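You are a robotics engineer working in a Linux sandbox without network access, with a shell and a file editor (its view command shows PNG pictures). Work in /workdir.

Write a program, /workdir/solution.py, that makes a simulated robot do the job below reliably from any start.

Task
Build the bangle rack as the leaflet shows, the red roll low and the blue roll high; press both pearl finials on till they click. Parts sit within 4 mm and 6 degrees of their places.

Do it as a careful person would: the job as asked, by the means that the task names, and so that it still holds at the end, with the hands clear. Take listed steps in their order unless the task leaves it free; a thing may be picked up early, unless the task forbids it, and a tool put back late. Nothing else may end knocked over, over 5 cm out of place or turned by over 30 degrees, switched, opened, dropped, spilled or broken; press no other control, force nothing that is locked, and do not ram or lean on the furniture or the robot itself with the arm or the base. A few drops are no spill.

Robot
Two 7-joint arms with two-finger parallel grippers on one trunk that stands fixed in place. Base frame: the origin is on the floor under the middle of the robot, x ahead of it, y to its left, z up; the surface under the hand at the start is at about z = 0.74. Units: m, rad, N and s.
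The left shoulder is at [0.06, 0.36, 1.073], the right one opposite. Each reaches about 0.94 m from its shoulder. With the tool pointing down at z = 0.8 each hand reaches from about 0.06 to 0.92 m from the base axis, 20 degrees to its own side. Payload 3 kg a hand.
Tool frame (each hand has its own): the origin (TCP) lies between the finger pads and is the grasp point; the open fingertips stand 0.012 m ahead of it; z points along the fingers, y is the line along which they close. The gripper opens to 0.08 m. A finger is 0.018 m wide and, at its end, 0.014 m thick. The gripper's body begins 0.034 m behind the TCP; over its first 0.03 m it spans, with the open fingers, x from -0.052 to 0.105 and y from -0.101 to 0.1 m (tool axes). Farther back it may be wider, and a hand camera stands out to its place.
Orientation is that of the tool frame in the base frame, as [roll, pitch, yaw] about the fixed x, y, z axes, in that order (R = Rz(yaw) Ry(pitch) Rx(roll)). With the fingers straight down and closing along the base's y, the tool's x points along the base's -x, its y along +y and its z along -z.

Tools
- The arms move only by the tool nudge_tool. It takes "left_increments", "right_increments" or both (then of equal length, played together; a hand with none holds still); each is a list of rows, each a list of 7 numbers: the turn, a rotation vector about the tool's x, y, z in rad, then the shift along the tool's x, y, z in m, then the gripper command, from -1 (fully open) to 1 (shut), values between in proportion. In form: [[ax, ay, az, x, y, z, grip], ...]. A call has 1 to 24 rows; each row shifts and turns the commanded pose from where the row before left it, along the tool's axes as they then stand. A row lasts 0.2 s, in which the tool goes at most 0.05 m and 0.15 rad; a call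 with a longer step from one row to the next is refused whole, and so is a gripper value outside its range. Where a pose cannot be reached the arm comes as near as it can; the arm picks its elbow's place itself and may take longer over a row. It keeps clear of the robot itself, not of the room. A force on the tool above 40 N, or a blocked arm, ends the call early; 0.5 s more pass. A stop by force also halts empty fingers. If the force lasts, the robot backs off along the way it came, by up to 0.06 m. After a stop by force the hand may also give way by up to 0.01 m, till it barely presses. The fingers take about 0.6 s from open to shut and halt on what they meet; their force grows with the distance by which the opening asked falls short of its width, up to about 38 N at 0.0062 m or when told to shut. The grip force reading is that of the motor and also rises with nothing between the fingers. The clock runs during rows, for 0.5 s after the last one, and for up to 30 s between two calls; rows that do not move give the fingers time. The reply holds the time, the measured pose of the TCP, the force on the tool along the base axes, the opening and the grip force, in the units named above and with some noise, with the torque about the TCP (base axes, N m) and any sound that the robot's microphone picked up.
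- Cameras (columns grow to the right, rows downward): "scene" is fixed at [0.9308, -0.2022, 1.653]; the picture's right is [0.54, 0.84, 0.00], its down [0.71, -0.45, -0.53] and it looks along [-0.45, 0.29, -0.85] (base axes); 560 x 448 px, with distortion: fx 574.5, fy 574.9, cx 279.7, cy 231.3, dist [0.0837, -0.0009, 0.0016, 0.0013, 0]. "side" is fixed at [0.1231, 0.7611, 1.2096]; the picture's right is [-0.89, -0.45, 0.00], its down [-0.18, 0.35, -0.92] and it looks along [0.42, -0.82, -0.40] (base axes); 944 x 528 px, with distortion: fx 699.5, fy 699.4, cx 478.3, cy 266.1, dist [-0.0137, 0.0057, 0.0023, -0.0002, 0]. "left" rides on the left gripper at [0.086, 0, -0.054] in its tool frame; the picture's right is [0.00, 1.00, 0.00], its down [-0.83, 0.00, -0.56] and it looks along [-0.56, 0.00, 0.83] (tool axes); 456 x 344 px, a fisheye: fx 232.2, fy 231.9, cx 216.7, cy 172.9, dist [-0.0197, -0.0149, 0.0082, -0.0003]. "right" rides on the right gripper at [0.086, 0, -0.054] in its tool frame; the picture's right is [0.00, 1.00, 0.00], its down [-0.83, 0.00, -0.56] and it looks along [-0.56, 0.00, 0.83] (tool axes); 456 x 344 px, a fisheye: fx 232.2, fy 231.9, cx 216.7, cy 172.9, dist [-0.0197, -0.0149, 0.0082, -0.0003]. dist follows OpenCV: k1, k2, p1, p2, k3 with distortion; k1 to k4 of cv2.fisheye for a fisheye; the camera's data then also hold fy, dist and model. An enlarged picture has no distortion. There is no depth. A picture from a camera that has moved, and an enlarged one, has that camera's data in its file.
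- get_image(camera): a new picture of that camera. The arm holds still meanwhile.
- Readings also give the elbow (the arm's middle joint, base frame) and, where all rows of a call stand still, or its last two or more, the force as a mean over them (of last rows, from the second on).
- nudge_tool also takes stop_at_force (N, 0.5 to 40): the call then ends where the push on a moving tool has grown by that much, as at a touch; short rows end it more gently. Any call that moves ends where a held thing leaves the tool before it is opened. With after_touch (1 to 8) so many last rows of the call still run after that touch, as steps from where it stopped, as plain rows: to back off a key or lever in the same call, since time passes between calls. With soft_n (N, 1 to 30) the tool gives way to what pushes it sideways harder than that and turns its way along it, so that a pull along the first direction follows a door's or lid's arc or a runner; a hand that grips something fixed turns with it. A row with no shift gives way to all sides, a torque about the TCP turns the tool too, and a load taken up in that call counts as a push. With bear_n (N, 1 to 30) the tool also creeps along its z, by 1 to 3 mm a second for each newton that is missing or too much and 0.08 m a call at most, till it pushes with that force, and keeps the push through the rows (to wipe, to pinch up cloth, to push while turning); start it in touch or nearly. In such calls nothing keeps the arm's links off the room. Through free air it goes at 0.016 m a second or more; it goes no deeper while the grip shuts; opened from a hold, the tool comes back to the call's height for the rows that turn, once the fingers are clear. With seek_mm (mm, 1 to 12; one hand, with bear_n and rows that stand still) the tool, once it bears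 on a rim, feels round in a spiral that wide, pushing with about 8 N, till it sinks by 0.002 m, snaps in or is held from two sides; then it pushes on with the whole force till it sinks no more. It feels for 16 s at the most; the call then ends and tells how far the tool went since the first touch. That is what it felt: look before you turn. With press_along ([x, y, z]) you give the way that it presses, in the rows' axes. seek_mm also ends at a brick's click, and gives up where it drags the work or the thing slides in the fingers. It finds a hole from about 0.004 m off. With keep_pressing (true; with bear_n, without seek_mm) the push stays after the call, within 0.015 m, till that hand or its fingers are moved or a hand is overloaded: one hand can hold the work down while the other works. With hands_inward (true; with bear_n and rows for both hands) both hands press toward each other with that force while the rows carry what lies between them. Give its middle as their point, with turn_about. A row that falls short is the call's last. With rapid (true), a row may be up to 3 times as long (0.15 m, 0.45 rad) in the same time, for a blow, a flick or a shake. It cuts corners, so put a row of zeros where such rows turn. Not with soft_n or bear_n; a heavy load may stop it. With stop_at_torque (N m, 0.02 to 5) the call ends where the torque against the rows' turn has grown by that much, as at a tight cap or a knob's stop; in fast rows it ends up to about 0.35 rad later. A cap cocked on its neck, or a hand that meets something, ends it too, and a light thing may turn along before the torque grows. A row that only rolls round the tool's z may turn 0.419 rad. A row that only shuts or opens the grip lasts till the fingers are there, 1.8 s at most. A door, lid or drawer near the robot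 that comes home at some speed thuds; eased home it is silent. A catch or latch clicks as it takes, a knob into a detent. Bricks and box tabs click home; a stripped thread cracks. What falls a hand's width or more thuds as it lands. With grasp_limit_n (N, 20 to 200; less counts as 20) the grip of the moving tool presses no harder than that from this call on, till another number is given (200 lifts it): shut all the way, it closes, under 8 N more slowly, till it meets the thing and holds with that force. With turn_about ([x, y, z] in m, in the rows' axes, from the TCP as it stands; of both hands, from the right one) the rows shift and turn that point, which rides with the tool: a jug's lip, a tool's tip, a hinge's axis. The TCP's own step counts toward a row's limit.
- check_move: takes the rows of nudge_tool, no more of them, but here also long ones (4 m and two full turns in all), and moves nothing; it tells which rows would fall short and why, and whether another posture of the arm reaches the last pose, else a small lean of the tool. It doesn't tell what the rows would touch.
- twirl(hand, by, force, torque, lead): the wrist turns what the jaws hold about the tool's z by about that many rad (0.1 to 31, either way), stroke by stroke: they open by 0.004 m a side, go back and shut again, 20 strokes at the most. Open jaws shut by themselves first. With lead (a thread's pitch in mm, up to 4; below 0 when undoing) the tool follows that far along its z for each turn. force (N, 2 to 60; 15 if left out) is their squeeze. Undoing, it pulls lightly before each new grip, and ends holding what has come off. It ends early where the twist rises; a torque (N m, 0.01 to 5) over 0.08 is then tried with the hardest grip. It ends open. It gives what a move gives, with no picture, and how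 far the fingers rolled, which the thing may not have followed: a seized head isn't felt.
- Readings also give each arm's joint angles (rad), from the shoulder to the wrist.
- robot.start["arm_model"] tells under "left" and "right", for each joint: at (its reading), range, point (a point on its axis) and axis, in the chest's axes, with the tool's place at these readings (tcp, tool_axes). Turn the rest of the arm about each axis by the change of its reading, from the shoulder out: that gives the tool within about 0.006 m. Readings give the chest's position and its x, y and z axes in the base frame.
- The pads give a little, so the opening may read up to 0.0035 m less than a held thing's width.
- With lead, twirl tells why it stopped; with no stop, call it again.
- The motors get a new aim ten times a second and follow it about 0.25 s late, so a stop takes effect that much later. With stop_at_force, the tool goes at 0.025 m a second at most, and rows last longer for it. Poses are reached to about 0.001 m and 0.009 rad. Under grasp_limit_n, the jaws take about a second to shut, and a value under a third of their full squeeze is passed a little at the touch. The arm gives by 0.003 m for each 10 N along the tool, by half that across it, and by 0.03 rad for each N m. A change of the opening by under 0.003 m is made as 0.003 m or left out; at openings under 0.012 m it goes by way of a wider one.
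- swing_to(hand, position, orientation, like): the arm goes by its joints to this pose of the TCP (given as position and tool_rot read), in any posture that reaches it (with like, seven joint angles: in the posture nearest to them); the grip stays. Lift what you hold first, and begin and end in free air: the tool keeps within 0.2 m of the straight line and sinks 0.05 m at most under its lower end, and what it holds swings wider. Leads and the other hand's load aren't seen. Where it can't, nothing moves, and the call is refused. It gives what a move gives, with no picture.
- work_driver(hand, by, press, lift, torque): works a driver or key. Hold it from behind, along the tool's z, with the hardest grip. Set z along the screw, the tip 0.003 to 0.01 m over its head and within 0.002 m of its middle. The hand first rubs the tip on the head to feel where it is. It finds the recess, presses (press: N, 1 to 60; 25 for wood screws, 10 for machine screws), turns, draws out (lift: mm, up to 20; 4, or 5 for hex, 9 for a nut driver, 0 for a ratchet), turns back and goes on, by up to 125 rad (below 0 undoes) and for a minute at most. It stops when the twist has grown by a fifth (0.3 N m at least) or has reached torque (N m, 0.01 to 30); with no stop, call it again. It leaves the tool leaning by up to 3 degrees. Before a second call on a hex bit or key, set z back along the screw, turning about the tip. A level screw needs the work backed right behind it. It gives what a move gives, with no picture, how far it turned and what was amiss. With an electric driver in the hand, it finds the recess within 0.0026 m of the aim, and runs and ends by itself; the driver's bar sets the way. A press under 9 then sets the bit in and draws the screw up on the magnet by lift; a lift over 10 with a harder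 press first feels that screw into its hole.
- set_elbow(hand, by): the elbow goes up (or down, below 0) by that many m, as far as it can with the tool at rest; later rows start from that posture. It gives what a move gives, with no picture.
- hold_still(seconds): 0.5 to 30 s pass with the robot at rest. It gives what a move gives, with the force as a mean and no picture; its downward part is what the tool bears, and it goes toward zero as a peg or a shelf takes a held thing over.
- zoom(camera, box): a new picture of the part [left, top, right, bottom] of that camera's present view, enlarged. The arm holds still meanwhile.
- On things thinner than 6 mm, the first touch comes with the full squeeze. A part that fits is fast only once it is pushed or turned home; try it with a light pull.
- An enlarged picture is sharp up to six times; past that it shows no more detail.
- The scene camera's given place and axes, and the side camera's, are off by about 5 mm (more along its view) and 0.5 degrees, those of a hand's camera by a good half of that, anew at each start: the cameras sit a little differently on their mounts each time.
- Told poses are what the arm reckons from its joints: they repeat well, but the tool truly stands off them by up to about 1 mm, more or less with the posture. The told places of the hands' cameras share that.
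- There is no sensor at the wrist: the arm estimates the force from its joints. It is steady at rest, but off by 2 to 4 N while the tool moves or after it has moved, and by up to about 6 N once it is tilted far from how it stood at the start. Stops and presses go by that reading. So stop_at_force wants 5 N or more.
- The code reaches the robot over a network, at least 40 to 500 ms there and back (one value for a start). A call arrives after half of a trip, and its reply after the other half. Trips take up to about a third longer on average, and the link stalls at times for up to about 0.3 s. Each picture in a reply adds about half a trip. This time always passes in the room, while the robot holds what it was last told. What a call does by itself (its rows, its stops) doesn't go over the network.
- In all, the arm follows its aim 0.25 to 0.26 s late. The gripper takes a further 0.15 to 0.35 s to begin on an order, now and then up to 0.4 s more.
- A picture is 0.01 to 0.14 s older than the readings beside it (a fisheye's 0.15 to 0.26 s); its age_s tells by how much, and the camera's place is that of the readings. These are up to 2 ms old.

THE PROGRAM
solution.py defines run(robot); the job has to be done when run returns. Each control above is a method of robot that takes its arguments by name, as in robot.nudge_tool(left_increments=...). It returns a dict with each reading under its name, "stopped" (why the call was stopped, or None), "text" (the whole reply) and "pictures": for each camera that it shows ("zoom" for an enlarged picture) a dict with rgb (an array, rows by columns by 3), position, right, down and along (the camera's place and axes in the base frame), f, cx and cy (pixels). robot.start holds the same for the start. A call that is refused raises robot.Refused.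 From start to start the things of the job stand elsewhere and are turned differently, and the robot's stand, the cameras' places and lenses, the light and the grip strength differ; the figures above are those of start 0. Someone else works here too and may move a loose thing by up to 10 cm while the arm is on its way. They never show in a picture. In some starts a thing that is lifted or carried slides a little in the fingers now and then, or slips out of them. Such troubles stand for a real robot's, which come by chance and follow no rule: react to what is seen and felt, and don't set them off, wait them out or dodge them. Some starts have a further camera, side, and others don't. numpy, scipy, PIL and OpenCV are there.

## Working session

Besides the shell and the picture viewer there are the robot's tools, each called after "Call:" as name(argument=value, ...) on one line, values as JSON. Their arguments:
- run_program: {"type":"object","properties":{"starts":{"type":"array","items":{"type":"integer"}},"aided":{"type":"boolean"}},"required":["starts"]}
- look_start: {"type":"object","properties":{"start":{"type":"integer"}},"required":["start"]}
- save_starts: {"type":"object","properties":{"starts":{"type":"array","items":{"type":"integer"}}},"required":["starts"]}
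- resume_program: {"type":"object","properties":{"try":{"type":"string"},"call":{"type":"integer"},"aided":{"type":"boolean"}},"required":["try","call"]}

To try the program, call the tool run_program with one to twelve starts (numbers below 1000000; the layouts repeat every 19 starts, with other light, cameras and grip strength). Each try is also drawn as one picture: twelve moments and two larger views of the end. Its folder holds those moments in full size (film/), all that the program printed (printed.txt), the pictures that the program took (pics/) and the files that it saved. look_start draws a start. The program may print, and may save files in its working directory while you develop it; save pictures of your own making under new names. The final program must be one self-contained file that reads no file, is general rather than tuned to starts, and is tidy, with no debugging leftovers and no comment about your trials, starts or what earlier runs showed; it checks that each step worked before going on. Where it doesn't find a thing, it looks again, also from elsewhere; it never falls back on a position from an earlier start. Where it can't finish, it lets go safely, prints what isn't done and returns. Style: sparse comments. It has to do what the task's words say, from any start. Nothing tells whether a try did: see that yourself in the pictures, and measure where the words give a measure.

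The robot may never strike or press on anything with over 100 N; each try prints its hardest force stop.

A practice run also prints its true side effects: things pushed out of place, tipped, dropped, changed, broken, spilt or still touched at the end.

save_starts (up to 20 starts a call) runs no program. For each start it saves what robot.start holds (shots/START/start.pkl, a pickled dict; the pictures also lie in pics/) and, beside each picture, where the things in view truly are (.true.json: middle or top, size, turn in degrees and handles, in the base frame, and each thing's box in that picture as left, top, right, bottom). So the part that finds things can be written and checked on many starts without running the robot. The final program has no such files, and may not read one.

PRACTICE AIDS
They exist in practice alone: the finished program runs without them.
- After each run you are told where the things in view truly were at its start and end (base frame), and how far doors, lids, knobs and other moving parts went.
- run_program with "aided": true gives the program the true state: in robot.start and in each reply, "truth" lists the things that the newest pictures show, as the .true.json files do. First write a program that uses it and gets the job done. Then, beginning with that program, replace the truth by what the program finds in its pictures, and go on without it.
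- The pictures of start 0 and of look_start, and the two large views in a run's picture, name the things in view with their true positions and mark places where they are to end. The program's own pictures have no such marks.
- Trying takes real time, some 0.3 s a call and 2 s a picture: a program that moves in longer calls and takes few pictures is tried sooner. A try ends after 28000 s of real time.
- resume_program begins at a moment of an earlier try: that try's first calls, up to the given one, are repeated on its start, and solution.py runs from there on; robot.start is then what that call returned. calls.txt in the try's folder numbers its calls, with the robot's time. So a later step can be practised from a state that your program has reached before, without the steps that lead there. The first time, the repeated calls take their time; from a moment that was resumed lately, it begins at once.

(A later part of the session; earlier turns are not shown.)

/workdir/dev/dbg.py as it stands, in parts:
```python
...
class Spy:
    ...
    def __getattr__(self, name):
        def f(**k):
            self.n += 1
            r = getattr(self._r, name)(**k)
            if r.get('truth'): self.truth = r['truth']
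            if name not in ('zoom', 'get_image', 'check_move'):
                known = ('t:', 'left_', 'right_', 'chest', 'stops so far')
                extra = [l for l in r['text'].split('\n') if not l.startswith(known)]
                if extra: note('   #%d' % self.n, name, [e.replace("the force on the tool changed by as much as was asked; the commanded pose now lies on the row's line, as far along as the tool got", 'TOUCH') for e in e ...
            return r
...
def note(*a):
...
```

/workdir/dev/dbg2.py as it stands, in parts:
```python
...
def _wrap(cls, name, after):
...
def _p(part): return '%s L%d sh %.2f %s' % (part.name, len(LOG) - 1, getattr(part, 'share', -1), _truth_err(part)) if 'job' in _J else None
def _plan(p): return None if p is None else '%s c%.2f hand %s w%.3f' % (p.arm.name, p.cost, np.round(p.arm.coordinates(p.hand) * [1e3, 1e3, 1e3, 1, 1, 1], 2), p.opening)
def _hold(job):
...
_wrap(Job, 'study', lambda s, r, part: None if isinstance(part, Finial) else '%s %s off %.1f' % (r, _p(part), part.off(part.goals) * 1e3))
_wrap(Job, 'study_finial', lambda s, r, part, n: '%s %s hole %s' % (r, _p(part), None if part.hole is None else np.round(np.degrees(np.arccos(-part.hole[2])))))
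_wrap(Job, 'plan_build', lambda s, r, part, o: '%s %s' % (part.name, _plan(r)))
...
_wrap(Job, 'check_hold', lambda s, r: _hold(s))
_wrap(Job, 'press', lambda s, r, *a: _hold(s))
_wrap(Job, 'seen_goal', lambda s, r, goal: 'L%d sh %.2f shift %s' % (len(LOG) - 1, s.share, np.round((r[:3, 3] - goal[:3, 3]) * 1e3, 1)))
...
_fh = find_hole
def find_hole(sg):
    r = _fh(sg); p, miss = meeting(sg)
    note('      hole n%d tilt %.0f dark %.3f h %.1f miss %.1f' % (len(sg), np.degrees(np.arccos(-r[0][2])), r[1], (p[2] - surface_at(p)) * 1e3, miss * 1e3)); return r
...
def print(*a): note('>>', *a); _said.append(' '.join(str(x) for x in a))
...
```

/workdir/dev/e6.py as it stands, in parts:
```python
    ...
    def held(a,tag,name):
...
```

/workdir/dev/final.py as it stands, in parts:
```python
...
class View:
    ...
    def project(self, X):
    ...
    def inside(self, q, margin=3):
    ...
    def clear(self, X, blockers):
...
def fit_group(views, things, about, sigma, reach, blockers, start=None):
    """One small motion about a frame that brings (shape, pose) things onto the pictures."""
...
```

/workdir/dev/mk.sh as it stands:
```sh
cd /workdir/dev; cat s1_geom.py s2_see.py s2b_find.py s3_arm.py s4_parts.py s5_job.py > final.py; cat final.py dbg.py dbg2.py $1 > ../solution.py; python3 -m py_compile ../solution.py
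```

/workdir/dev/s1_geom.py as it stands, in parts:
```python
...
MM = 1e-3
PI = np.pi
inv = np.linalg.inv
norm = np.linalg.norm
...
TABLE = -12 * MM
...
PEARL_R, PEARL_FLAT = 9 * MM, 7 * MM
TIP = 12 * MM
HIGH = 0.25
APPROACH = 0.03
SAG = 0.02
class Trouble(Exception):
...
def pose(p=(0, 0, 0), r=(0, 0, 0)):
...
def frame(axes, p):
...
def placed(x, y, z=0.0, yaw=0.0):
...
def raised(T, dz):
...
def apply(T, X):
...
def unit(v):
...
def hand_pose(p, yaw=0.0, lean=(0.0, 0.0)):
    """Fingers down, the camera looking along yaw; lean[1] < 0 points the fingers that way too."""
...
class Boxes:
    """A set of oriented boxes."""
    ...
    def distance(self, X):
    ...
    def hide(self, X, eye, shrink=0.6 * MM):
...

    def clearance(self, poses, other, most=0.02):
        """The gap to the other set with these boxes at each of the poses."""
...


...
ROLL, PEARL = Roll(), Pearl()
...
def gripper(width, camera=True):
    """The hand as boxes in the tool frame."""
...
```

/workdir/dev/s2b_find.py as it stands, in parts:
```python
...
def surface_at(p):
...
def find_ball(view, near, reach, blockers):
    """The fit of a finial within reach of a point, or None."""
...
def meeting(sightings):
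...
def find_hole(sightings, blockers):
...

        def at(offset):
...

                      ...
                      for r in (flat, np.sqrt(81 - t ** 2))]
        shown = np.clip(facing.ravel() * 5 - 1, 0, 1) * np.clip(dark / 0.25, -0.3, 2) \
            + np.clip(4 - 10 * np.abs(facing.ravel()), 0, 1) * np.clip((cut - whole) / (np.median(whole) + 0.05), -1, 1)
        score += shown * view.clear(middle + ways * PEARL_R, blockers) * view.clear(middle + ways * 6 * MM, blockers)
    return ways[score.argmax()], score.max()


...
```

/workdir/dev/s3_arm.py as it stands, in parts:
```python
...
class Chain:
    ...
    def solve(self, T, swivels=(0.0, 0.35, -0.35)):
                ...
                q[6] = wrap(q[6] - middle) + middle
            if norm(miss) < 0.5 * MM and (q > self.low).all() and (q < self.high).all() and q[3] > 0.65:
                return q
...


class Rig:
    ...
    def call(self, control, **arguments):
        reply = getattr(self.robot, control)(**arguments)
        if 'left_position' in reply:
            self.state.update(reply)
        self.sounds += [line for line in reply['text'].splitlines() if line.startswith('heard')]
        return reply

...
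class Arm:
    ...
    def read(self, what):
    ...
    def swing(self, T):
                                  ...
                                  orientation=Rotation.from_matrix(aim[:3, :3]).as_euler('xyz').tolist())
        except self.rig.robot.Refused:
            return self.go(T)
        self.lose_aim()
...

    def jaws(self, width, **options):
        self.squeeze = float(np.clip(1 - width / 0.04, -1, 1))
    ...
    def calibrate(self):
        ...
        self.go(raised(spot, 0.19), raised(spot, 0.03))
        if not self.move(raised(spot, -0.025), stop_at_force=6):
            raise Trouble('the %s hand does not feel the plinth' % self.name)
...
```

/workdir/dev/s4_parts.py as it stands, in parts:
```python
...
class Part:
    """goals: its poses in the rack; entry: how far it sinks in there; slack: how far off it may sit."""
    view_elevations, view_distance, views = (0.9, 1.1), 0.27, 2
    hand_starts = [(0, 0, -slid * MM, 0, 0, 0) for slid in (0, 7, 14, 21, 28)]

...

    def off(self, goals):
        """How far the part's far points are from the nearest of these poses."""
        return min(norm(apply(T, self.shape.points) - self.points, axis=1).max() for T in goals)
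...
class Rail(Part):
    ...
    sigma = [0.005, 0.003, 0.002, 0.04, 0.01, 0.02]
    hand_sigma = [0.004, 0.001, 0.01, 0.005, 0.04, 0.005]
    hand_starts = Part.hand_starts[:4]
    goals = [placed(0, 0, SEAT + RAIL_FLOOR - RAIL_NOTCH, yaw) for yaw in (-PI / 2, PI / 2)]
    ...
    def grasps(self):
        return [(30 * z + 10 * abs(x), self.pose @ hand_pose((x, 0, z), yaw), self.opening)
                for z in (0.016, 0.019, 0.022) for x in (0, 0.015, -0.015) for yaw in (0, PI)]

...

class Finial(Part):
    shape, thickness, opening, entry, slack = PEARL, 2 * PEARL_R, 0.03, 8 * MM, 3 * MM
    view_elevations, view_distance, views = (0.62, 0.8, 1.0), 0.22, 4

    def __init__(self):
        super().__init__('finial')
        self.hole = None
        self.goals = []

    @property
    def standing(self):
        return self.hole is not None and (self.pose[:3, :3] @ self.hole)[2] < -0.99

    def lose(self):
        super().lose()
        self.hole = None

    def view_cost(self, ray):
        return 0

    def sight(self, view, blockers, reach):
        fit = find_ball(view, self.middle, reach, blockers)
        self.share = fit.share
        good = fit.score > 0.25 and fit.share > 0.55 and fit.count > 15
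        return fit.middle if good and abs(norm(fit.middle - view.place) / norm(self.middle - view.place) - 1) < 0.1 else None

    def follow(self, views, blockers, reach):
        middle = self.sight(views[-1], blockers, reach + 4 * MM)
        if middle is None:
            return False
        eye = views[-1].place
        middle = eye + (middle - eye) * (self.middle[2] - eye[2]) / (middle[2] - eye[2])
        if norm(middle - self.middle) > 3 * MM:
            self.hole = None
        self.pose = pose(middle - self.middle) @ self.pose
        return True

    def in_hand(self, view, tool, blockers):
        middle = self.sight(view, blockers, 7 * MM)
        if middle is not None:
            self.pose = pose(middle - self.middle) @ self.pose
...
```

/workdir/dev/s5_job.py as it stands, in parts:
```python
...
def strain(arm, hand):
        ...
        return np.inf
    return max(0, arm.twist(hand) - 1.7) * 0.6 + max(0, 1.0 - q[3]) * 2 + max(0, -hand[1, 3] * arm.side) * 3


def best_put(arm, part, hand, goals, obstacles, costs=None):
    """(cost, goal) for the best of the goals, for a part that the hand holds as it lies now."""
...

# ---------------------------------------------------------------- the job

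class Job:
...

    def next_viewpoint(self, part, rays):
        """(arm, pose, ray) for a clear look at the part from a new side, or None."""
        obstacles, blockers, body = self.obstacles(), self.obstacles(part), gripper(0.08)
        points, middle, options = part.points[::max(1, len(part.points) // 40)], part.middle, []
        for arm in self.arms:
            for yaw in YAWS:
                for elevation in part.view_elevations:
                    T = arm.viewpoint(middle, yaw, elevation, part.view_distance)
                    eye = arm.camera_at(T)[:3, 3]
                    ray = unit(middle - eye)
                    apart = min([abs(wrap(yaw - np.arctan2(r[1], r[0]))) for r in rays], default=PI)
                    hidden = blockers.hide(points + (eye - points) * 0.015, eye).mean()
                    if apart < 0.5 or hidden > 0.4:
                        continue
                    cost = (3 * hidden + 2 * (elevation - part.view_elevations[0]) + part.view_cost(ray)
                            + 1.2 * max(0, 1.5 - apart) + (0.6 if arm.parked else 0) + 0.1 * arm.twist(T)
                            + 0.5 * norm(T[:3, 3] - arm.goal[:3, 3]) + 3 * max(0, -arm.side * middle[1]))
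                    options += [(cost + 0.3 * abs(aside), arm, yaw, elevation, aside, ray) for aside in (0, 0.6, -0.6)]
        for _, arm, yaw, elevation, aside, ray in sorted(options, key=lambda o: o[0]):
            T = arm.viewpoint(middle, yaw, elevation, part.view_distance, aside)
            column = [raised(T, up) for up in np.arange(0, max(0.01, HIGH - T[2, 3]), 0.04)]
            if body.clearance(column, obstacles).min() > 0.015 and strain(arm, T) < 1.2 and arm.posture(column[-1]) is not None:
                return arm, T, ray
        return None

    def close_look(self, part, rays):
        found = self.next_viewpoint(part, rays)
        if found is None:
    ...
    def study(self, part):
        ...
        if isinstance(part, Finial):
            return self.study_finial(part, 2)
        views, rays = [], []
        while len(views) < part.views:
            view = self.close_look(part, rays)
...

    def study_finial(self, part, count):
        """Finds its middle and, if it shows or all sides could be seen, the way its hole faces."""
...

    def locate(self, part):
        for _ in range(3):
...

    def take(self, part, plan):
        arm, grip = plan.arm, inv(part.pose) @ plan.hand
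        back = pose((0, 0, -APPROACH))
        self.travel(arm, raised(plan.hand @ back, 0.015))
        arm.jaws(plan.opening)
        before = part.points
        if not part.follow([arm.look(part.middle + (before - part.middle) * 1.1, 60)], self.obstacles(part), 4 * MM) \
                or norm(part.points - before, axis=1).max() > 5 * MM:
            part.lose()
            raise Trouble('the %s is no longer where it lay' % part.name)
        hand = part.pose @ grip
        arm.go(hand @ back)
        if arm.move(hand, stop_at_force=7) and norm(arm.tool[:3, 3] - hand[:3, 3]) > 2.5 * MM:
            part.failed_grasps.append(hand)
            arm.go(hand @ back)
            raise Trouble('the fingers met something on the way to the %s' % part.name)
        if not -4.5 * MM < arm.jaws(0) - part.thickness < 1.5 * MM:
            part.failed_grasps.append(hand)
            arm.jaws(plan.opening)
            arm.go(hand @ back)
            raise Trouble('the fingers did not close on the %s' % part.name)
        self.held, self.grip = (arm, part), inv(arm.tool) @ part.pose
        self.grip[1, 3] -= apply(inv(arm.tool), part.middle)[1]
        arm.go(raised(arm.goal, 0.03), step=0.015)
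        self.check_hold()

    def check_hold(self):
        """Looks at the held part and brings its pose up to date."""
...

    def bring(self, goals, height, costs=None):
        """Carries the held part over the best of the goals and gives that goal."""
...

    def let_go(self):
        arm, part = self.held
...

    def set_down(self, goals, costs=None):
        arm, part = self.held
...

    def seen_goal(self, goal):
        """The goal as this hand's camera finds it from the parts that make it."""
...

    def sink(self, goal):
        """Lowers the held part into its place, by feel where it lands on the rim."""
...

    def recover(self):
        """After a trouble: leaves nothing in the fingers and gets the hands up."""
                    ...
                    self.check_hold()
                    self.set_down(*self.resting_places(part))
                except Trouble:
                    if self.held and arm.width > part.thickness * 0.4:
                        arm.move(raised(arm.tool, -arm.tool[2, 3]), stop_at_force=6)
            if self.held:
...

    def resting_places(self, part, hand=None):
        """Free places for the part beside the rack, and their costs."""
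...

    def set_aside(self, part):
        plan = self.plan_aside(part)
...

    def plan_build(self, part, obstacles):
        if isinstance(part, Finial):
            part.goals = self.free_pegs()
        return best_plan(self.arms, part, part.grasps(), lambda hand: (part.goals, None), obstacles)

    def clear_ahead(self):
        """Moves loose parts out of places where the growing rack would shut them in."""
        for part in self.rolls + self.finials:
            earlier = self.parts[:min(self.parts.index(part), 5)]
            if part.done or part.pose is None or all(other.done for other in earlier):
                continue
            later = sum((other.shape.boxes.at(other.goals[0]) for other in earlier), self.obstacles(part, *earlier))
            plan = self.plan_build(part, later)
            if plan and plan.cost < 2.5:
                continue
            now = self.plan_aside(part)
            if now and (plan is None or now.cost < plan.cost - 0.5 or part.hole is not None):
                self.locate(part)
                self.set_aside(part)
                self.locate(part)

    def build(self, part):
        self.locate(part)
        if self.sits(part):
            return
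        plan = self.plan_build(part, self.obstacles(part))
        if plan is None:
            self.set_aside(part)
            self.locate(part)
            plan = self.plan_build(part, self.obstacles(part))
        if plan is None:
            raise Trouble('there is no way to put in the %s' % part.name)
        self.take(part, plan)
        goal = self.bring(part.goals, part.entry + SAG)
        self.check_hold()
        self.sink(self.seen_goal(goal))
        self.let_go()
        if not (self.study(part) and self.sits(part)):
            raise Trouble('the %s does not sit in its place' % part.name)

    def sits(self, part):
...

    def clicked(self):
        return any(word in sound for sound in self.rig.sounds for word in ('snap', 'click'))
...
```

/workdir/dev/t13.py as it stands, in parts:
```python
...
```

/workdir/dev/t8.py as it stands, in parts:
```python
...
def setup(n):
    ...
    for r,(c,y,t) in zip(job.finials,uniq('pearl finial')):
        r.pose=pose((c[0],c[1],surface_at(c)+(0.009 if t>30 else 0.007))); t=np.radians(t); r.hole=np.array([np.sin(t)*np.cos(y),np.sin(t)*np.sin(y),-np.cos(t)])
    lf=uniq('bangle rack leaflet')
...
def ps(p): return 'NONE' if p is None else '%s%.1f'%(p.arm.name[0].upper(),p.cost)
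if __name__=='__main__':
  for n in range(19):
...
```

View /workdir/dev/v.png

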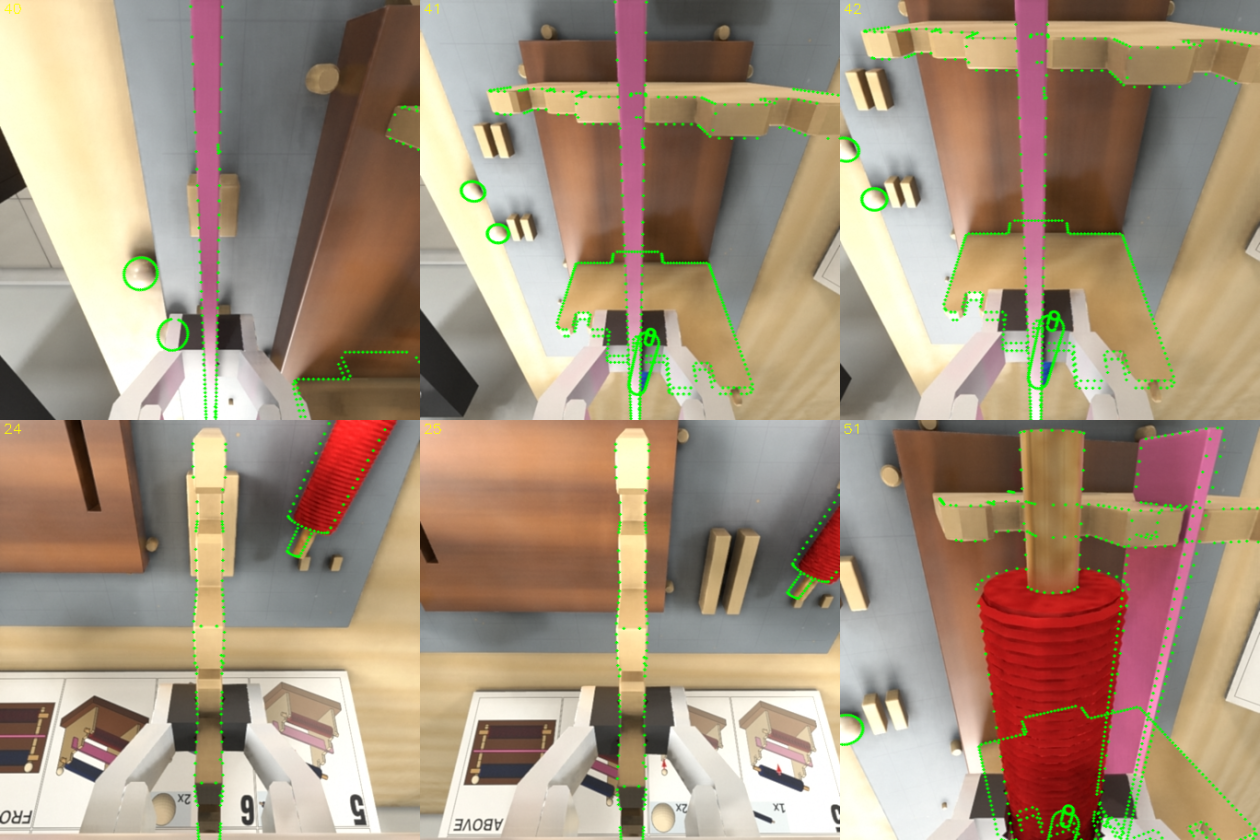

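```bash
cd /workdir/dev; python3 - <<'E'
import re
def sub(f,a,b,n=1):
    s=open(f).read(); assert s.count(a)>=1,(f,a); open(f,'w').write(s.replace(a,b) if n==0 else s.replace(a,b,n))
def between(f,a,b,new):
    s=open(f).read(); i=s.index(a); j=s.index(b,i) if b else len(s); open(f,'w').write(s[:i]+new+s[j:])

between('s2b_find.py',"        shown = np.clip(facing","    return ways[score.argmax()]",
'''        face_on, side_on = [view.inside(view.project(X)) & ~blockers.hide(X, view.place, -2 * MM)
                            for X in (middle + ways * PEARL_FLAT, middle + out[:, 0] * PEARL_R)]
        score += face_on * np.clip(facing.ravel() * 5 - 1, 0, 1) * np.clip(dark / 0.25, -0.3, 2)
        score += side_on * np.clip(4 - 10 * np.abs(facing.ravel()), 0, 1) * np.clip(
            (cut - whole) / (np.median(whole) + 0.05), -1, 1)
''')

sub('s1_geom.py','''    def clearance(self, poses''','''    def lowest(self, poses):
        up = np.einsum('...i,bij->...bj', poses[..., 2, :], self.frames)
        return (up[..., 3] - (np.abs(up[..., :3]) * self.halves).sum(-1)).min(-1)

    def clearance(self, poses''')

sub('s3_arm.py','''        reply = getattr(self.robot, control)(**arguments)
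''','''        try:
            reply = getattr(self.robot, control)(**arguments)
        except self.robot.Refused as refusal:
            raise Trouble('%s was refused: %s' % (control, refusal))
''')
sub('s3_arm.py',"        except self.rig.robot.Refused:\n            return self.go(T)","        except Trouble:\n            return self.go(T)")
sub('s3_arm.py',"(q < self.high).all() and q[3] > 0.65:","(q < self.high).all() and q[3] > 0.65 and abs(q[4]) < 1.6:")
sub('s3_arm.py','''    def jaws(self''','''    def touch(self, T, force):
        """Slowly toward a pose; tells whether something stopped the hand."""
        return self.move(T, step=2.5 * MM, stop_at_force=force) is not None

    def jaws(self''')
sub('s3_arm.py',"if not self.move(raised(spot, -0.025), stop_at_force=6):","if not self.touch(raised(spot, -0.025), 6):")

sub('s4_parts.py',"    view_elevations, view_distance, views = (0.9, 1.1), 0.27, 2\n","    view_elevations, view_distance = [(0.9, 1.1)], 0.27\n")
sub('s4_parts.py','''    hand_sigma = [0.004, 0.001, 0.01, 0.005, 0.04, 0.005]
    hand_starts = Part''','''    hand_sigma = [0.001, 0.001, 0.01, 0.005, 0.04, 0.005]
    hand_starts = Part''')
sub('s4_parts.py','''        return [(30 * z + 10 * abs(x), self.pose @ hand_pose((x, 0, z), yaw), self.opening)
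                for z in (0.016, 0.019, 0.022) for x in (0, 0.015, -0.015) for yaw in (0, PI)]''',
'''        return [(30 * z + 20 * abs(x - 0.012), self.pose @ hand_pose((0, 0, z), yaw) @ pose((x, 0, 0)), self.opening)
                for z in (0.016, 0.019, 0.022) for x in (0.012, 0, -0.012) for yaw in (0, PI)]''')
sub('s4_parts.py','''    def off(self, goals):
        """How far''','''    def resting_places(self):
        """(cost, pose) for putting it down beside the rack."""
        return [(0, T) for T in self.rests]

    def off(self, goals):
        """How far''')
between('s4_parts.py','class Finial(Part):',None,'''class Finial(Part):
    """It stands on its flat, or lies still with its hole at one of a few tilts."""
    shape, thickness, opening, entry, slack = PEARL, 2 * PEARL_R, 0.03, 8 * MM, 3 * MM
    view_elevations, view_distance = [(1.5, 1.3, 1.1), (0.8, 0.62, 1.0)], 0.22
    steady_tilts = np.radians([78, 120, 143, 180])

    def __init__(self):
        super().__init__('finial')
        self.goals = []

    @property
    def tilt(self):
        return np.arccos(np.clip(self.pose[2, 2], -1, 1))

    def lay(self, middle, hole=(0, 0, -1)):
        tilt = np.arccos(-hole[2])
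        steady = self.steady_tilts[np.abs(self.steady_tilts - tilt).argmin()]
        tilt = steady if abs(steady - tilt) < 0.2 else tilt
        self.pose = placed(*middle, np.arctan2(hole[1], hole[0])) @ pose(r=(0, -tilt, 0))

    def view_cost(self, ray):
        return 0

    def sight(self, view, blockers, reach):
        fit = find_ball(view, self.middle, reach, blockers)
        self.share = fit.share
        in_range = abs(norm(fit.middle - view.place) / norm(self.middle - view.place) - 1) < 0.1
        return fit.middle if fit.score > 0.25 and fit.share > 0.55 and fit.count > 15 and in_range else None

    def follow(self, views, blockers, reach):
        middle = self.sight(views[-1], blockers, reach + 4 * MM)
        if middle is None:
            return False
        eye = views[-1].place
        shift = eye + (middle - eye) * (self.middle[2] - eye[2]) / (middle[2] - eye[2]) - self.middle
        self.pose = pose(shift) @ self.pose
        return norm(shift) < 3 * MM

    def in_hand(self, view, tool, blockers):
        about, sigma = frame(tool[:3, :3].T, self.middle), [0.003, 0.0004, 0.004, 1e-6, 1e-6, 1e-6]
        fits = [fit_group([view], [(PEARL, self.pose)], about, sigma, 1.5 * MM, blockers, (0, 0, z * MM, 0, 0, 0))
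                for z in (0, 2.5, -2.5, 5, -5, 7.5)]
        fit = max(fits, key=lambda f: f.share - 20 * norm(f.x[:3]))
        self.share = fit.share
        if fit.share > 0.5:
            self.pose = fit.motion @ self.pose
        return fit.share > 0.5

    def off(self, goals):
        return min(norm(T[:3, 3] - self.middle) for T in goals)

    def grasps(self):
        if self.tilt > 0.3:
            way = np.arctan2(-self.pose[1, 2], -self.pose[0, 2]) if self.tilt < 3.1 else YAWS
            return (self.grasps_at(np.append(way, way + PI), np.radians([0, -12, 12, -23, 23, 33, 42]), 0.5)
                    + [(cost + 1, T, w) for cost, T, w in self.grasps_at(YAWS, (0, 0.25, -0.25), 2)])
        return self.grasps_at(YAWS, (0, 0.17, -0.17, 0.35, -0.35), 2)

    def grasps_at(self, yaws, leans, lean_cost):
        height, out = min(self.middle[2] - surface_at(self.middle), PEARL_R), []
        for lean in leans:
            depth = min(TIP - (height - 1.3 * MM - 8 * MM * abs(np.sin(lean))) / np.cos(lean), 9 * MM)
            out += [(lean_cost * abs(lean) + 150 * abs(x) + 40 * (0.034 - opening),
                     hand_pose(self.middle, yaw, (0, lean)) @ pose((x, 0, -d)), opening)
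                    for d in {depth, 8.5 * MM if self.tilt > 0.3 else depth}
                    for yaw in yaws for x in (0, 0.003, -0.003) for opening in (0.034, 0.025)]
        return out

    def resting_places(self):
        """Near enough to upright to drop on its flat or, where there is room to turn it further, at a steady tilt."""
        table = [(x, s * y) for s in (1, -1) for x, y in ((-0.03, 0.35), (0.05, 0.39))]
        board = [(x, s * y) for s in (1, -1) for x, y in ((-0.06, 0.19), (-0.095, 0.225), (0.02, 0.235))]
        upright = [(4 * tilt ** 2, tilt) for tilt in np.radians([0, 11, 21] if self.tilt > 0.3 else [0])]
        steady = [(3 + 2 * tilt, tilt) for tilt in self.steady_tilts if tilt < self.tilt + 0.3]
        if self.tilt > 0.3 and not steady:
            steady = [(6, self.tilt)]
        return [(cost, placed(x, y, surface_at((x, y)) + min(PEARL_R, PEARL_FLAT + 4.2 * MM * tilt), yaw)
                 @ pose(r=(0, -tilt, 0)))
                for spots, tilts, yaws in ((table + board, upright, YAWS[::2]), (table, steady, (PI / 2, -PI / 2)))
                for x, y in spots for cost, tilt in tilts for yaw in yaws]
''')

between('s5_job.py','def best_put','# ---------------------------------------------------------------- the job','''def open_grasps(part, obstacles):
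    """The part's (cost, hand's pose, opening) grasps that have room."""
    costs, hands, openings = [np.array(column) for column in zip(*part.grasps())]
    for opening in set(openings):
        costs[openings == opening] += room_costs(hands[openings == opening], opening, obstacles)
    for failed in part.failed_grasps:
        costs += 1.5 * (np.abs(hands - failed)[:, :3].max(1) < [0.3, 0.3, 0.3, 0.008]).all(1)
    return [grasp for grasp in zip(costs, hands, openings) if np.isfinite(grasp[0])]


def best_plan(arms, part, grasps, goals, obstacles):
    """The best way to move the part with one of the grasps to one of the (cost, pose) goals, or None."""
    if not (grasps and goals):
        return None
    costs, hands, openings = [np.array(column) for column in zip(*grasps)]
    extras, goals = [np.array(column) for column in zip(*goals)]
    moves = goals @ inv(part.pose)
    puts = moves[None] @ hands[:, None]
    turns = np.arccos(np.clip((np.trace(moves, axis1=1, axis2=2) - 2) / 2, -1, 1))
    totals = costs[:, None] + extras + 0.5 * tilt_of(puts) + 0.15 * turns + norm(goals[:, :3, 3] - part.middle, axis=1)
    i, j = np.nonzero((tilt_of(puts) < 0.8) & (gripper(part.opening).lowest(puts) > TABLE - 0.6 * MM))
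    order = np.argsort(totals[i, j])[:6000]
    best, bound, strains = None, np.inf, {}

    def known_strain(arm, T):
        key = arm.name, tuple(np.round(T[:3] * [8, 8, 8, 100]).ravel())
        if key not in strains:
            strains[key] = strain(arm, T)
        return strains[key]

    for first in range(0, len(order), 150):
        a, b = i[order[first:first + 150]], j[order[first:first + 150]]
        if totals[a[0], b[0]] >= bound:
            break
        for total, g, k in zip(totals[a, b] + room_costs(puts[a, b], part.opening, obstacles), a, b):
            for arm in arms:
                if total < bound and total + known_strain(arm, hands[g]) < bound:
                    cost = total + known_strain(arm, hands[g]) + known_strain(arm, puts[g, k])
                    if cost < bound:
                        best, bound = Plan(cost, arm, hands[g], openings[g], goals[k]), cost - 0.05
    return best


''')
sub('s5_job.py',"    return max(0, arm.twist(hand) - 1.7) * 0.6 + max(0, 1.0 - q[3]) * 2 + max(0, -hand[1, 3] * arm.side) * 3",
"    return (max(0, arm.twist(hand) - 1.7) * 0.6 + max(0, 1.0 - q[3]) * 2 + max(0, 0.4 - q[5])\n            + max(0, -hand[1, 3] * arm.side) * 3)")

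between('s5_job.py','    def next_viewpoint','    def close_look','''    def next_viewpoint(self, part, rays):
        """(arm, pose, ray) for a clear look at the part from a new side, or None."""
        obstacles, blockers, body = self.obstacles(), self.obstacles(part), gripper(0.08)
        points, middle, options = part.points[::max(1, len(part.points) // 40)], part.middle, []
        elevations = part.view_elevations[min(len(rays), len(part.view_elevations) - 1)]
        for arm in self.arms:
            for yaw in YAWS:
                for rank, elevation in enumerate(elevations):
                    T = arm.viewpoint(middle, yaw, elevation, part.view_distance)
                    eye = arm.camera_at(T)[:3, 3]
                    ray = unit(middle - eye)
                    apart = min([norm(ray - other) for other in rays], default=2)
                    hidden = blockers.hide(points + (eye - points) * 0.015, eye).mean()
                    if apart < 0.3 or hidden > 0.4:
                        continue
                    cost = (3 * hidden + 0.5 * rank + part.view_cost(ray) + 2 * max(0, 0.85 - apart)
                            + 0.6 * arm.parked + 0.1 * arm.twist(T) + 0.5 * norm(T[:3, 3] - arm.goal[:3, 3])
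                            + 3 * max(0, -arm.side * middle[1]))
                    options += [(cost + 0.3 * abs(aside), arm, yaw, elevation, aside, ray) for aside in (0, 0.6, -0.6)]
        for _, arm, yaw, elevation, aside, ray in sorted(options, key=lambda o: o[0]):
            T = arm.viewpoint(middle, yaw, elevation, part.view_distance, aside)
            column = [raised(T, up) for up in np.arange(0, max(0.01, HIGH - T[2, 3]), 0.04)]
            if body.clearance(column, obstacles).min() > 0.015 and max(strain(arm, T), strain(arm, column[-1])) < 1.2:
                return arm, T, ray
        return None

''')
sub('s5_job.py','return self.study_finial(part, 2)','return self.study_finial(part)')
sub('s5_job.py','while len(views) < part.views:','while len(views) < 2:')
between('s5_job.py','    def study_finial','    def locate','''    def study_finial(self, part):
        """Finds its middle and the way its hole faces; from above, only a standing one is plain and round."""
        sightings, rays = [], []
        while len(rays) < 5:
            view = self.close_look(part, rays)
            if view is None:
                break
            middle = part.sight(view, self.obstacles(part), 16 * MM if len(sightings) < 2 else 7 * MM)
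            if middle is None:
                if len(rays) > 2 * len(sightings):
                    return False
                continue
            sightings.append((view, middle))
            p, miss = meeting(sightings)
            if miss > 3 * MM:
                return False
            part.lay(p)
            if len(sightings) < 2:
                continue
            hole, plainness = find_hole(sightings, self.obstacles(part))
            if plainness > 0.4:
                part.lay(p, hole)
            if plainness > 0.7 or plainness < 0.4 and p[2] - surface_at(p) < 8.5 * MM:
                break
        return len(sightings) >= 2 and 4 * MM < part.middle[2] - surface_at(part.middle) < 0.035

''')
between('s5_job.py','    def take(self','    def check_hold','''    def take(self, part, plan):
        arm, grip = plan.arm, inv(part.pose) @ plan.hand
        back = pose((0, 0, -APPROACH))
        part.failed_grasps.append(plan.hand)
        self.travel(arm, raised(plan.hand @ back, 0.015))
        arm.jaws(plan.opening)
        before = part.points
        view = arm.look(part.middle + (before - part.middle) * 1.1, 60)
        if not part.follow([view], self.obstacles(part), 4 * MM) or norm(part.points - before, axis=1).max() > 5 * MM:
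            part.lose()
            raise Trouble('the %s is no longer where it lay' % part.name)
        hand = part.pose @ grip
        arm.go(hand @ back)
        if arm.move(hand, step=3 * MM, stop_at_force=7) and norm(arm.tool[:3, 3] - hand[:3, 3]) > 2.5 * MM:
            arm.go(hand @ back)
            raise Trouble('the fingers met something on the way to the %s' % part.name)
        if not -4.5 * MM < arm.jaws(0) - part.thickness < 1.5 * MM:
            arm.jaws(plan.opening)
            arm.go(hand @ back)
            raise Trouble('the fingers did not close on the %s' % part.name)
        part.failed_grasps.pop()
        self.held, self.grip = (arm, part), inv(arm.tool) @ part.pose
        self.grip[1, 3] -= apply(inv(arm.tool), part.middle)[1]
        arm.go(raised(arm.goal, 0.03), step=0.015)
        self.check_hold()

''')
between('s5_job.py','    def bring(self','    def let_go','''    def bring(self, goals, height):
        """Carries the held part over the best of the (cost, pose) goals and gives that pose."""
        arm, part = self.held
        plan = best_plan([arm], part, [(0.0, arm.tool, part.opening)], goals, self.obstacles(part))
        if plan is None:
            raise Trouble('the %s cannot be put down as it is held' % part.name)
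        vias = way_round(part.middle, plan.goal[:3, 3]) if isinstance(part, Finial) else []
        self.carry(arm, part, raised(plan.goal @ inv(self.grip), height), vias)
        return plan.goal

''')
between('s5_job.py','    def set_down(self','    def seen_goal','''    def set_down(self):
        arm, part = self.held
        goal = self.bring(self.resting_places(part), 0.005 + (SAG if part.shape is not PEARL else 0.005))
        self.check_hold()
        arm.touch(raised(goal @ inv(self.grip), -0.002), 5)
        self.let_go()

''')
between('s5_job.py','    def sink(self','    def recover','''    def put_in(self, headroom):
        """Brings the held part to the rack and lowers it into its place, by feel if it keeps landing on the rim."""
        arm, part = self.held
        goal = self.bring([(0, T) for T in part.goals], part.entry + headroom)
        for by_feel in (False, False, True, True):
            self.check_hold()
            seen = self.seen_goal(goal)
            hand = seen @ inv(self.grip)
            arm.go(raised(hand, max(arm.goal[2, 3] - hand[2, 3], part.entry + 0.005)), raised(hand, part.entry + 0.005))
            self.rig.settle()
            arm.touch(raised(hand, -0.005), 8)
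            if by_feel and isinstance(part, (End, Finial)) and arm.tool[2, 3] > hand[2, 3] + 4 * MM:
                arm.seek(10, 3 * MM)
            self.check_hold()
            if part.middle[2] - apply(seen, part.shape.points)[:, 2].mean() < 4 * MM:
                return seen
            arm.go(raised(arm.tool, 0.012))
        raise Trouble('the %s does not go into its place' % part.name)

''')
sub('s5_job.py','self.set_down(*self.resting_places(part))','self.set_down()',0)
sub('s5_job.py',"arm.move(raised(arm.tool, -arm.tool[2, 3]), stop_at_force=6)","arm.touch(raised(arm.tool, TABLE - arm.tool[2, 3]), 6)")
between('s5_job.py','    def resting_places(self, part','    def set_aside','''    def resting_places(self, part):
        """Free (cost, pose) places for the part beside the rack."""
        others = sum((other.boxes for other in self.parts if other is not part), Boxes())
        places = part.resting_places()
        gaps = part.shape.boxes.clearance(np.array([T for _, T in places]), others, 0.07)
        return [(cost + 20 * (0.07 - gap), T) for (cost, T), gap in zip(places, gaps) if gap > 0.015]

    def plan_aside(self, part):
        obstacles = self.obstacles(part)
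        return best_plan(self.arms, part, open_grasps(part, obstacles), self.resting_places(part), obstacles)

''')
between('s5_job.py','    def plan_build','    def clicked','''    def plan_build(self, part, obstacles):
        if isinstance(part, Finial):
            part.goals = self.free_pegs()
        return best_plan(self.arms, part, open_grasps(part, obstacles), [(0, T) for T in part.goals], obstacles)

    def clear_ahead(self):
        """Moves loose parts out of places where the growing rack would shut them in."""
        for part in self.rolls + self.finials:
            earlier = self.parts[:min(self.parts.index(part), 5)]
            if part.done or part.pose is None or all(other.done for other in earlier):
                continue
            later = sum((other.shape.boxes.at(other.goals[0]) for other in earlier), self.obstacles(part, *earlier))
            now, then = [min([cost for cost, _, _ in open_grasps(part, obstacles)], default=np.inf)
                         for obstacles in (self.obstacles(part), later)]
            if then > max(1.5, now + 0.7) and self.plan_aside(part):
                self.locate(part)
                self.set_aside(part)
                self.locate(part)

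    def build(self, part):
        self.locate(part)
        if self.sits(part):
            return
        plan = self.plan_build(part, self.obstacles(part))
        if plan is None:
            self.set_aside(part)
            self.locate(part)
            plan = self.plan_build(part, self.obstacles(part))
        if plan is None:
            raise Trouble('there is no way to put in the %s' % part.name)
        self.take(part, plan)
        self.put_in(SAG)
        self.let_go()
        if not (self.study(part) and self.sits(part)):
            raise Trouble('the %s does not sit in its place' % part.name)

    def sits(self, part):
        part.done = part.off(part.goals) < part.slack
        return part.done

    def stand_up(self, part):
        """Takes the finial and puts it down turned, till it stands free on its flat; gives the plan to mount it."""
        for _ in range(6):
            self.locate(part)
            if part.tilt < 0.3 and self.obstacles(part).distance(part.middle[None] + [0, 0, 0.004])[0] > 10 * MM:
                plan = self.plan_build(part, self.obstacles(part))
                if plan:
                    return plan
            self.set_aside(part)
        raise Trouble('a finial does not stand on its flat')

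    def mount(self, part):
        self.take(part, self.stand_up(part))
        arm = self.held[0]
        self.rig.sounds.clear()
        goal = self.put_in(0.014)
        if not self.clicked():
            arm.touch(raised(arm.goal, -0.012), 24)
        self.let_go()
        part.pose = goal
        if not part.follow([arm.look(part.points, 60)], self.obstacles(part), 3 * MM):
            part.lose()
            raise Trouble('the finial did not stay on its peg')
        for force in (25, 34):
            if not self.clicked():
                top = hand_pose(goal[:3, 3] + [0, 0, PEARL_R + TIP], arm.coordinates(arm.goal)[3])
                arm.go(raised(top, 0.012))
                arm.jaws(0)
                arm.touch(raised(top, -0.014), force)
                arm.go(raised(top, 0.012))
        part.done = True
        if not self.clicked():
            print('a finial is on its peg, but no click was heard')

''')

# debug side
sub('dbg.py',"known = ('t:', 'left_', 'right_', 'chest', 'stops so far')","known = ('t:', 'left_', 'right_', 'chest', 'stops so far', 'left joints allow', 'right joints allow')")
sub('dbg.py',"            self.n += 1\n","            self.n += 1\n            if self.n > 1100: raise RuntimeError('too many calls')\n")
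sub('dbg2.py',"lambda s, r, part, n: '%s %s hole %s' % (r, _p(part), None if part.hole is None else np.round(np.degrees(np.arccos(-part.hole[2])))))","lambda s, r, part: '%s %s hole %s' % (r, _p(part), None if part.pose is None else np.round(np.degrees(part.tilt))))")
sub('dbg2.py',"_wrap(Job, 'press', lambda s, r, *a: _hold(s))","_wrap(Arm, 'touch', lambda s, r, *a: '%s tool %s F %s' % (r, np.round(s.tool[:3, 3] * 1e3, 1), s.force))")
sub('dbg2.py',"def find_hole(sg):\n    r = _fh(sg);","def find_hole(sg, b):\n    r = _fh(sg, b);")
sub('dbg2.py',"                if extra:" if False else "def _plan(p): return None if p is None else '%s c%.2f hand %s w%.3f' % (p.arm.name, p.cost, np.round(p.arm.coordinates(p.hand) * [1e3, 1e3, 1e3, 1, 1, 1], 2), p.opening)",
"def _plan(p): return None if p is None else '%s c%.2f hand %s w%.3f to %s t%.0f' % (p.arm.name, p.cost, np.round(p.arm.coordinates(p.hand) * [1e3, 1e3, 1e3, 1, 1, 1], 1), p.opening, np.round(p.goal[:2, 3] * 1e3), np.degrees(np.arccos(p.goal[2, 2].clip(-1, 1))))")
sub('dbg.py',"if extra: note(","if extra and not (len(extra) == 1 and 'as much as was asked' in extra[0]): note(")
sub('t8.py',"r.pose=pose((c[0],c[1],surface_at(c)+(0.009 if t>30 else 0.007))); t=np.radians(t); r.hole=np.array([np.sin(t)*np.cos(y),np.sin(t)*np.sin(y),-np.cos(t)])",
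"t=np.radians(t if t>30 else 0); r.lay((c[0],c[1],surface_at(c)+(0.009 if t else 0.0075)),np.array([np.sin(t)*np.cos(y),np.sin(t)*np.sin(y),-np.cos(t)]))")
between('t8.py',"if __name__",None,'''def simulate(job):
    out=[]
    def set_aside(part):
        p=job.plan_aside(part)
        if p is None: raise Trouble('no room '+part.name)
        part.pose=p.goal
        s='[%s>%s%s'%(part.name[:3],ps(p),np.round(p.goal[:2,3]*1e3).astype(int))
        if isinstance(part,Finial):
            s+='t%.0f'%np.degrees(part.tilt)
            if part.tilt<.5: part.lay(part.middle)
        out.append(s+']')
    job.set_aside=set_aside; job.locate=lambda part:None
    try:
        for part in job.parts:
            if part.pose is None: out.append('?'); continue
            if isinstance(part,Finial): p=job.stand_up(part)
            else:
                job.clear_ahead(); p=job.plan_build(part,job.obstacles(part))
            out.append(part.name[:3]+':'+ps(p)); part.pose=part.goals[0] if p is None else p.goal; part.done=True
    except Trouble as e: out.append('TROUBLE %s'%e)
    return out
if __name__=='__main__':
  for n in [int(a) for a in sys.argv[1:]] or range(19):
    job=setup(n); t0=time.time(); print(n,*simulate(job),round(time.time()-t0,1),flush=True)
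''')
E
python3 t13.py | cut -c1-200 | grep -E "^(0|1|3|10|21|23) "; timeout 560 python3 t8.py
```

```text
0 0 ALL  60/  12:0.00 | e34 151/-114:0.00 e35 120/ -16:0.00 e35 120/  89:0.00 e35 121/  -4:0.00 e35  78/ -45:0.05 e35 120/  44:0.00 e35 120/ -61:0.00
1 0 ALL  87/  18:0.57 | e35  87/  18:0.57 e35 120/   4:0.00 e35 120/  57:0.00 e35 121/ -36:0.00 e35 104/-172:0.03 e39 116/  -3:0.00
3 80 ALL  79/  -0:3.33 | e81  79/  -0:0.97 e80  79/  -0:0.98
10 77 ALL  72/ 104:2.76 |
21 77 ALL  75/ 151:1.64 |
23 0 ALL  58/  87:0.00 | e54 103/  21:0.00 e54 101/  56:0.00 e54 102/ 121:0.00 e54 101/ 174:0.00 e54  98/  -3:0.11 e54 102/-121:0.00
0 lef:L0.1 rig:R0.7 tie:R0.6 red:L1.0 blu:R0.6 fin:R2.3 fin:L0.6 6.8
1 lef:L0.1 rig:R0.7 tie:R0.6 red:L1.1 blu:R0.8 fin:L0.2 [fin>L1.2[-60 190]t11] fin:L0.8 9.8
2 lef:L0.1 rig:R0.7 tie:L0.7 red:L1.1 blu:R0.8 [fin>L7.9[-30 350]t78] [fin>L1.3[-30 350]t21] fin:L0.7 fin:R0.6 9.0
3 lef:L0.1 rig:R0.8 tie:L0.6 red:L1.0 blu:R0.9 fin:L0.4 fin:R0.4 7.3
4 lef:L0.1 rig:R0.6 tie:R0.8 red:L1.1 blu:R0.6 fin:R1.1 fin:R1.3 9.4
5 [fin>R0.7[ -95 -225]t0] lef:L0.1 rig:R0.7 tie:L0.7 red:L1.0 blu:R0.6 fin:L0.5 fin:R0.6 8.5
6 lef:L0.1 rig:R0.7 tie:R0.6 red:L0.9 blu:R0.3 fin:L0.6 [fin>R8.9[ -30 -350]t120] [fin>R6.2[ -30 -350]t78] [fin>R1.3[ -30 -350]t21] fin:R0.5 10.6
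7 lef:L0.1 rig:R0.7 tie:R0.7 red:L1.2 blu:R0.8 fin:R0.6 fin:R0.6 7.5
8 lef:L0.1 rig:R0.8 tie:R0.6 red:L1.2 blu:R0.5 fin:L0.3 fin:R0.2 6.8
9 lef:L0.1 rig:R0.7 tie:R0.6 red:L0.9 blu:R0.8 fin:R0.5 fin:R0.7 6.7
10 lef:L0.1 rig:R0.8 tie:L0.6 red:L0.7 blu:R0.7 fin:L0.5 fin:R0.4 7.8
11 lef:L0.1 rig:R0.7 tie:L0.7 red:L2.1 blu:R0.3 [fin>L8.1[-30 350]t120] [fin>L6.2[-30 350]t78] [fin>L1.2[-30 350]t21] fin:L0.7 fin:R0.5 10.6
12 [fin>L0.6[ 50 390]t0] lef:L0.1 rig:R0.6 tie:R0.8 red:L2.1 blu:R1.7 fin:L0.6 [fin>L7.3[-30 350]t78] [fin>L1.2[-30 350]t21] fin:L1.1 13.1
13 lef:L0.1 rig:R0.8 tie:L0.6 red:L0.9 blu:R0.6 fin:R0.7 fin:R0.6 5.4
14 lef:L0.1 rig:R0.8 tie:L0.6 red:L1.0 blu:R0.6 fin:L0.4 fin:R0.6 5.4
15 lef:L0.1 rig:R0.8 tie:L0.6 red:L1.1 blu:R0.4 [fin>L6.3[ 50 390]t78] [fin>L1.0[ 50 390]t11] fin:L0.4 fin:R1.0 10.4
16 lef:L0.1 rig:R0.7 tie:R0.6 red:L1.0 blu:R0.7 fin:L0.9 TROUBLE no room finial 4.4
17 lef:L0.1 rig:R0.7 tie:L0.6 red:L1.2 blu:R0.7 [fin>L1.3[ 20 235]t0] fin:L0.2 fin:R3.8 5.5
18 lef:L0.1 rig:R0.7 tie:R0.7 red:L1.2 blu:R0.7 fin:L0.5 [fin>L11.1[ 50 390]t143] [fin>L6.5[ 50 390]t78] [fin>L1.0[ 50 390]t11] fin:L0.9 8.6
```

```bash
cd /workdir/dev; cat > t15.py <<'E'
from t8 import *
def fine(part):
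    out=[]
    for lean in np.arange(-0.6,0.61,0.1):
      for side in (0,.12,-.12):
        for d in (5.5,7.5,9.5):
          out+=[(1,hand_pose(part.middle,yaw,(side,lean))@pose((x*MM,0,-d*MM)),w) for yaw in np.arange(48)*PI/24 for x in (0,2.5,-2.5,5,-5) for w in (0.023,)]
    return out
for n in (16,17):
    job=setup(n)
    for stage in range(6):
        f=job.finials[1] if n==17 or abs(job.finials[1].middle[1]-.124)<.01 else job.finials[0]
        if stage in (0,1,2,5):
            f.grasps=lambda f=f:fine(f); t0=time.time()
            g=sorted(open_grasps(f,job.obstacles(f)),key=lambda g:g[0])
            print(n,stage,f.middle*1e3,len(g),round(time.time()-t0,1))
            for c,T,w in g[:3]: print('    ',round(c,2),np.round(job.arms[0].coordinates(T)[3:],2),np.round(apply(inv(T),f.middle)*1e3,1))
        if stage<5: job.parts[stage].pose=job.parts[stage].goals[0]
E
timeout 560 python3 t15.py
```

```text
Traceback (most recent call last):
  File "/workdir/dev/t15.py", line 15, in <module>
    g=sorted(open_grasps(f,job.obstacles(f)),key=lambda g:g[0])
             ~~~~~~~~~~~^^^^^^^^^^^^^^^^^^^^
  File "/workdir/dev/s5_job.py", line 51, in open_grasps
    costs[openings == opening] += room_costs(hands[openings == opening], opening, obstacles)
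numpy._core._exceptions._UFuncOutputCastingError: Cannot cast ufunc 'add' output from dtype('float64') to dtype('int64') with casting rule 'same_kind'
```

```bash
cd /workdir/dev; sed -i 's/out+=\[(1,/out+=[(0.0,/' t15.py; timeout 560 python3 t15.py
```

```text
16 0 [ 67.  124.    7.5] 0 3.4
16 1 [ 67.  124.    7.5] 2 3.2
     0.94 [1.96 0.12 0.6 ] [-5.  -0.   9.5]
     2.04 [1.96 0.12 0.5 ] [-5.  -0.   9.5]
16 2 [ 67.  124.    7.5] 2 3.4
     0.94 [1.96 0.12 0.6 ] [-5.  -0.   9.5]
     2.04 [1.96 0.12 0.5 ] [-5.  -0.   9.5]
16 5 [ 67.  124.    7.5] 4 3.6
     0.92 [-1.44 -0.12 -0.4 ] [5.  0.  9.5]
     1.2 [-1.57 -0.12 -0.3 ] [5.  0.  9.5]
     1.94 [-1.44 -0.12 -0.3 ] [2.5 0.  9.5]
17 0 [122.  -33.    7.5] 8976 6.9
     0.0 [-3.67 -0.   -0.5 ] [5.  0.  7.5]
     0.0 [-3.53  0.   -0.5 ] [ 5.  -0.   7.5]
     0.0 [-3.4 -0.  -0.5] [ 5.  -0.   7.5]
17 1 [122.  -33.    7.5] 8056 5.0
     0.0 [-3.67 -0.   -0.5 ] [5.  0.  7.5]
     0.0 [-3.53  0.   -0.5 ] [ 5.  -0.   7.5]
     0.0 [-3.4 -0.  -0.5] [ 5.  -0.   7.5]
17 2 [122.  -33.    7.5] 2497 3.4
     0.0 [-3.67 -0.   -0.5 ] [5.  0.  7.5]
     0.0 [-3.53  0.   -0.5 ] [ 5.  -0.   7.5]
     0.0 [-3.4 -0.  -0.5] [ 5.  -0.   7.5]
17 5 [122.  -33.    7.5] 674 3.1
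     0.0 [-3.67 -0.   -0.5 ] [5.  0.  7.5]
     0.0 [-3.53  0.   -0.5 ] [ 5.  -0.   7.5]
     0.0 [-3.4 -0.  -0.5] [ 5.  -0.   7.5]
```

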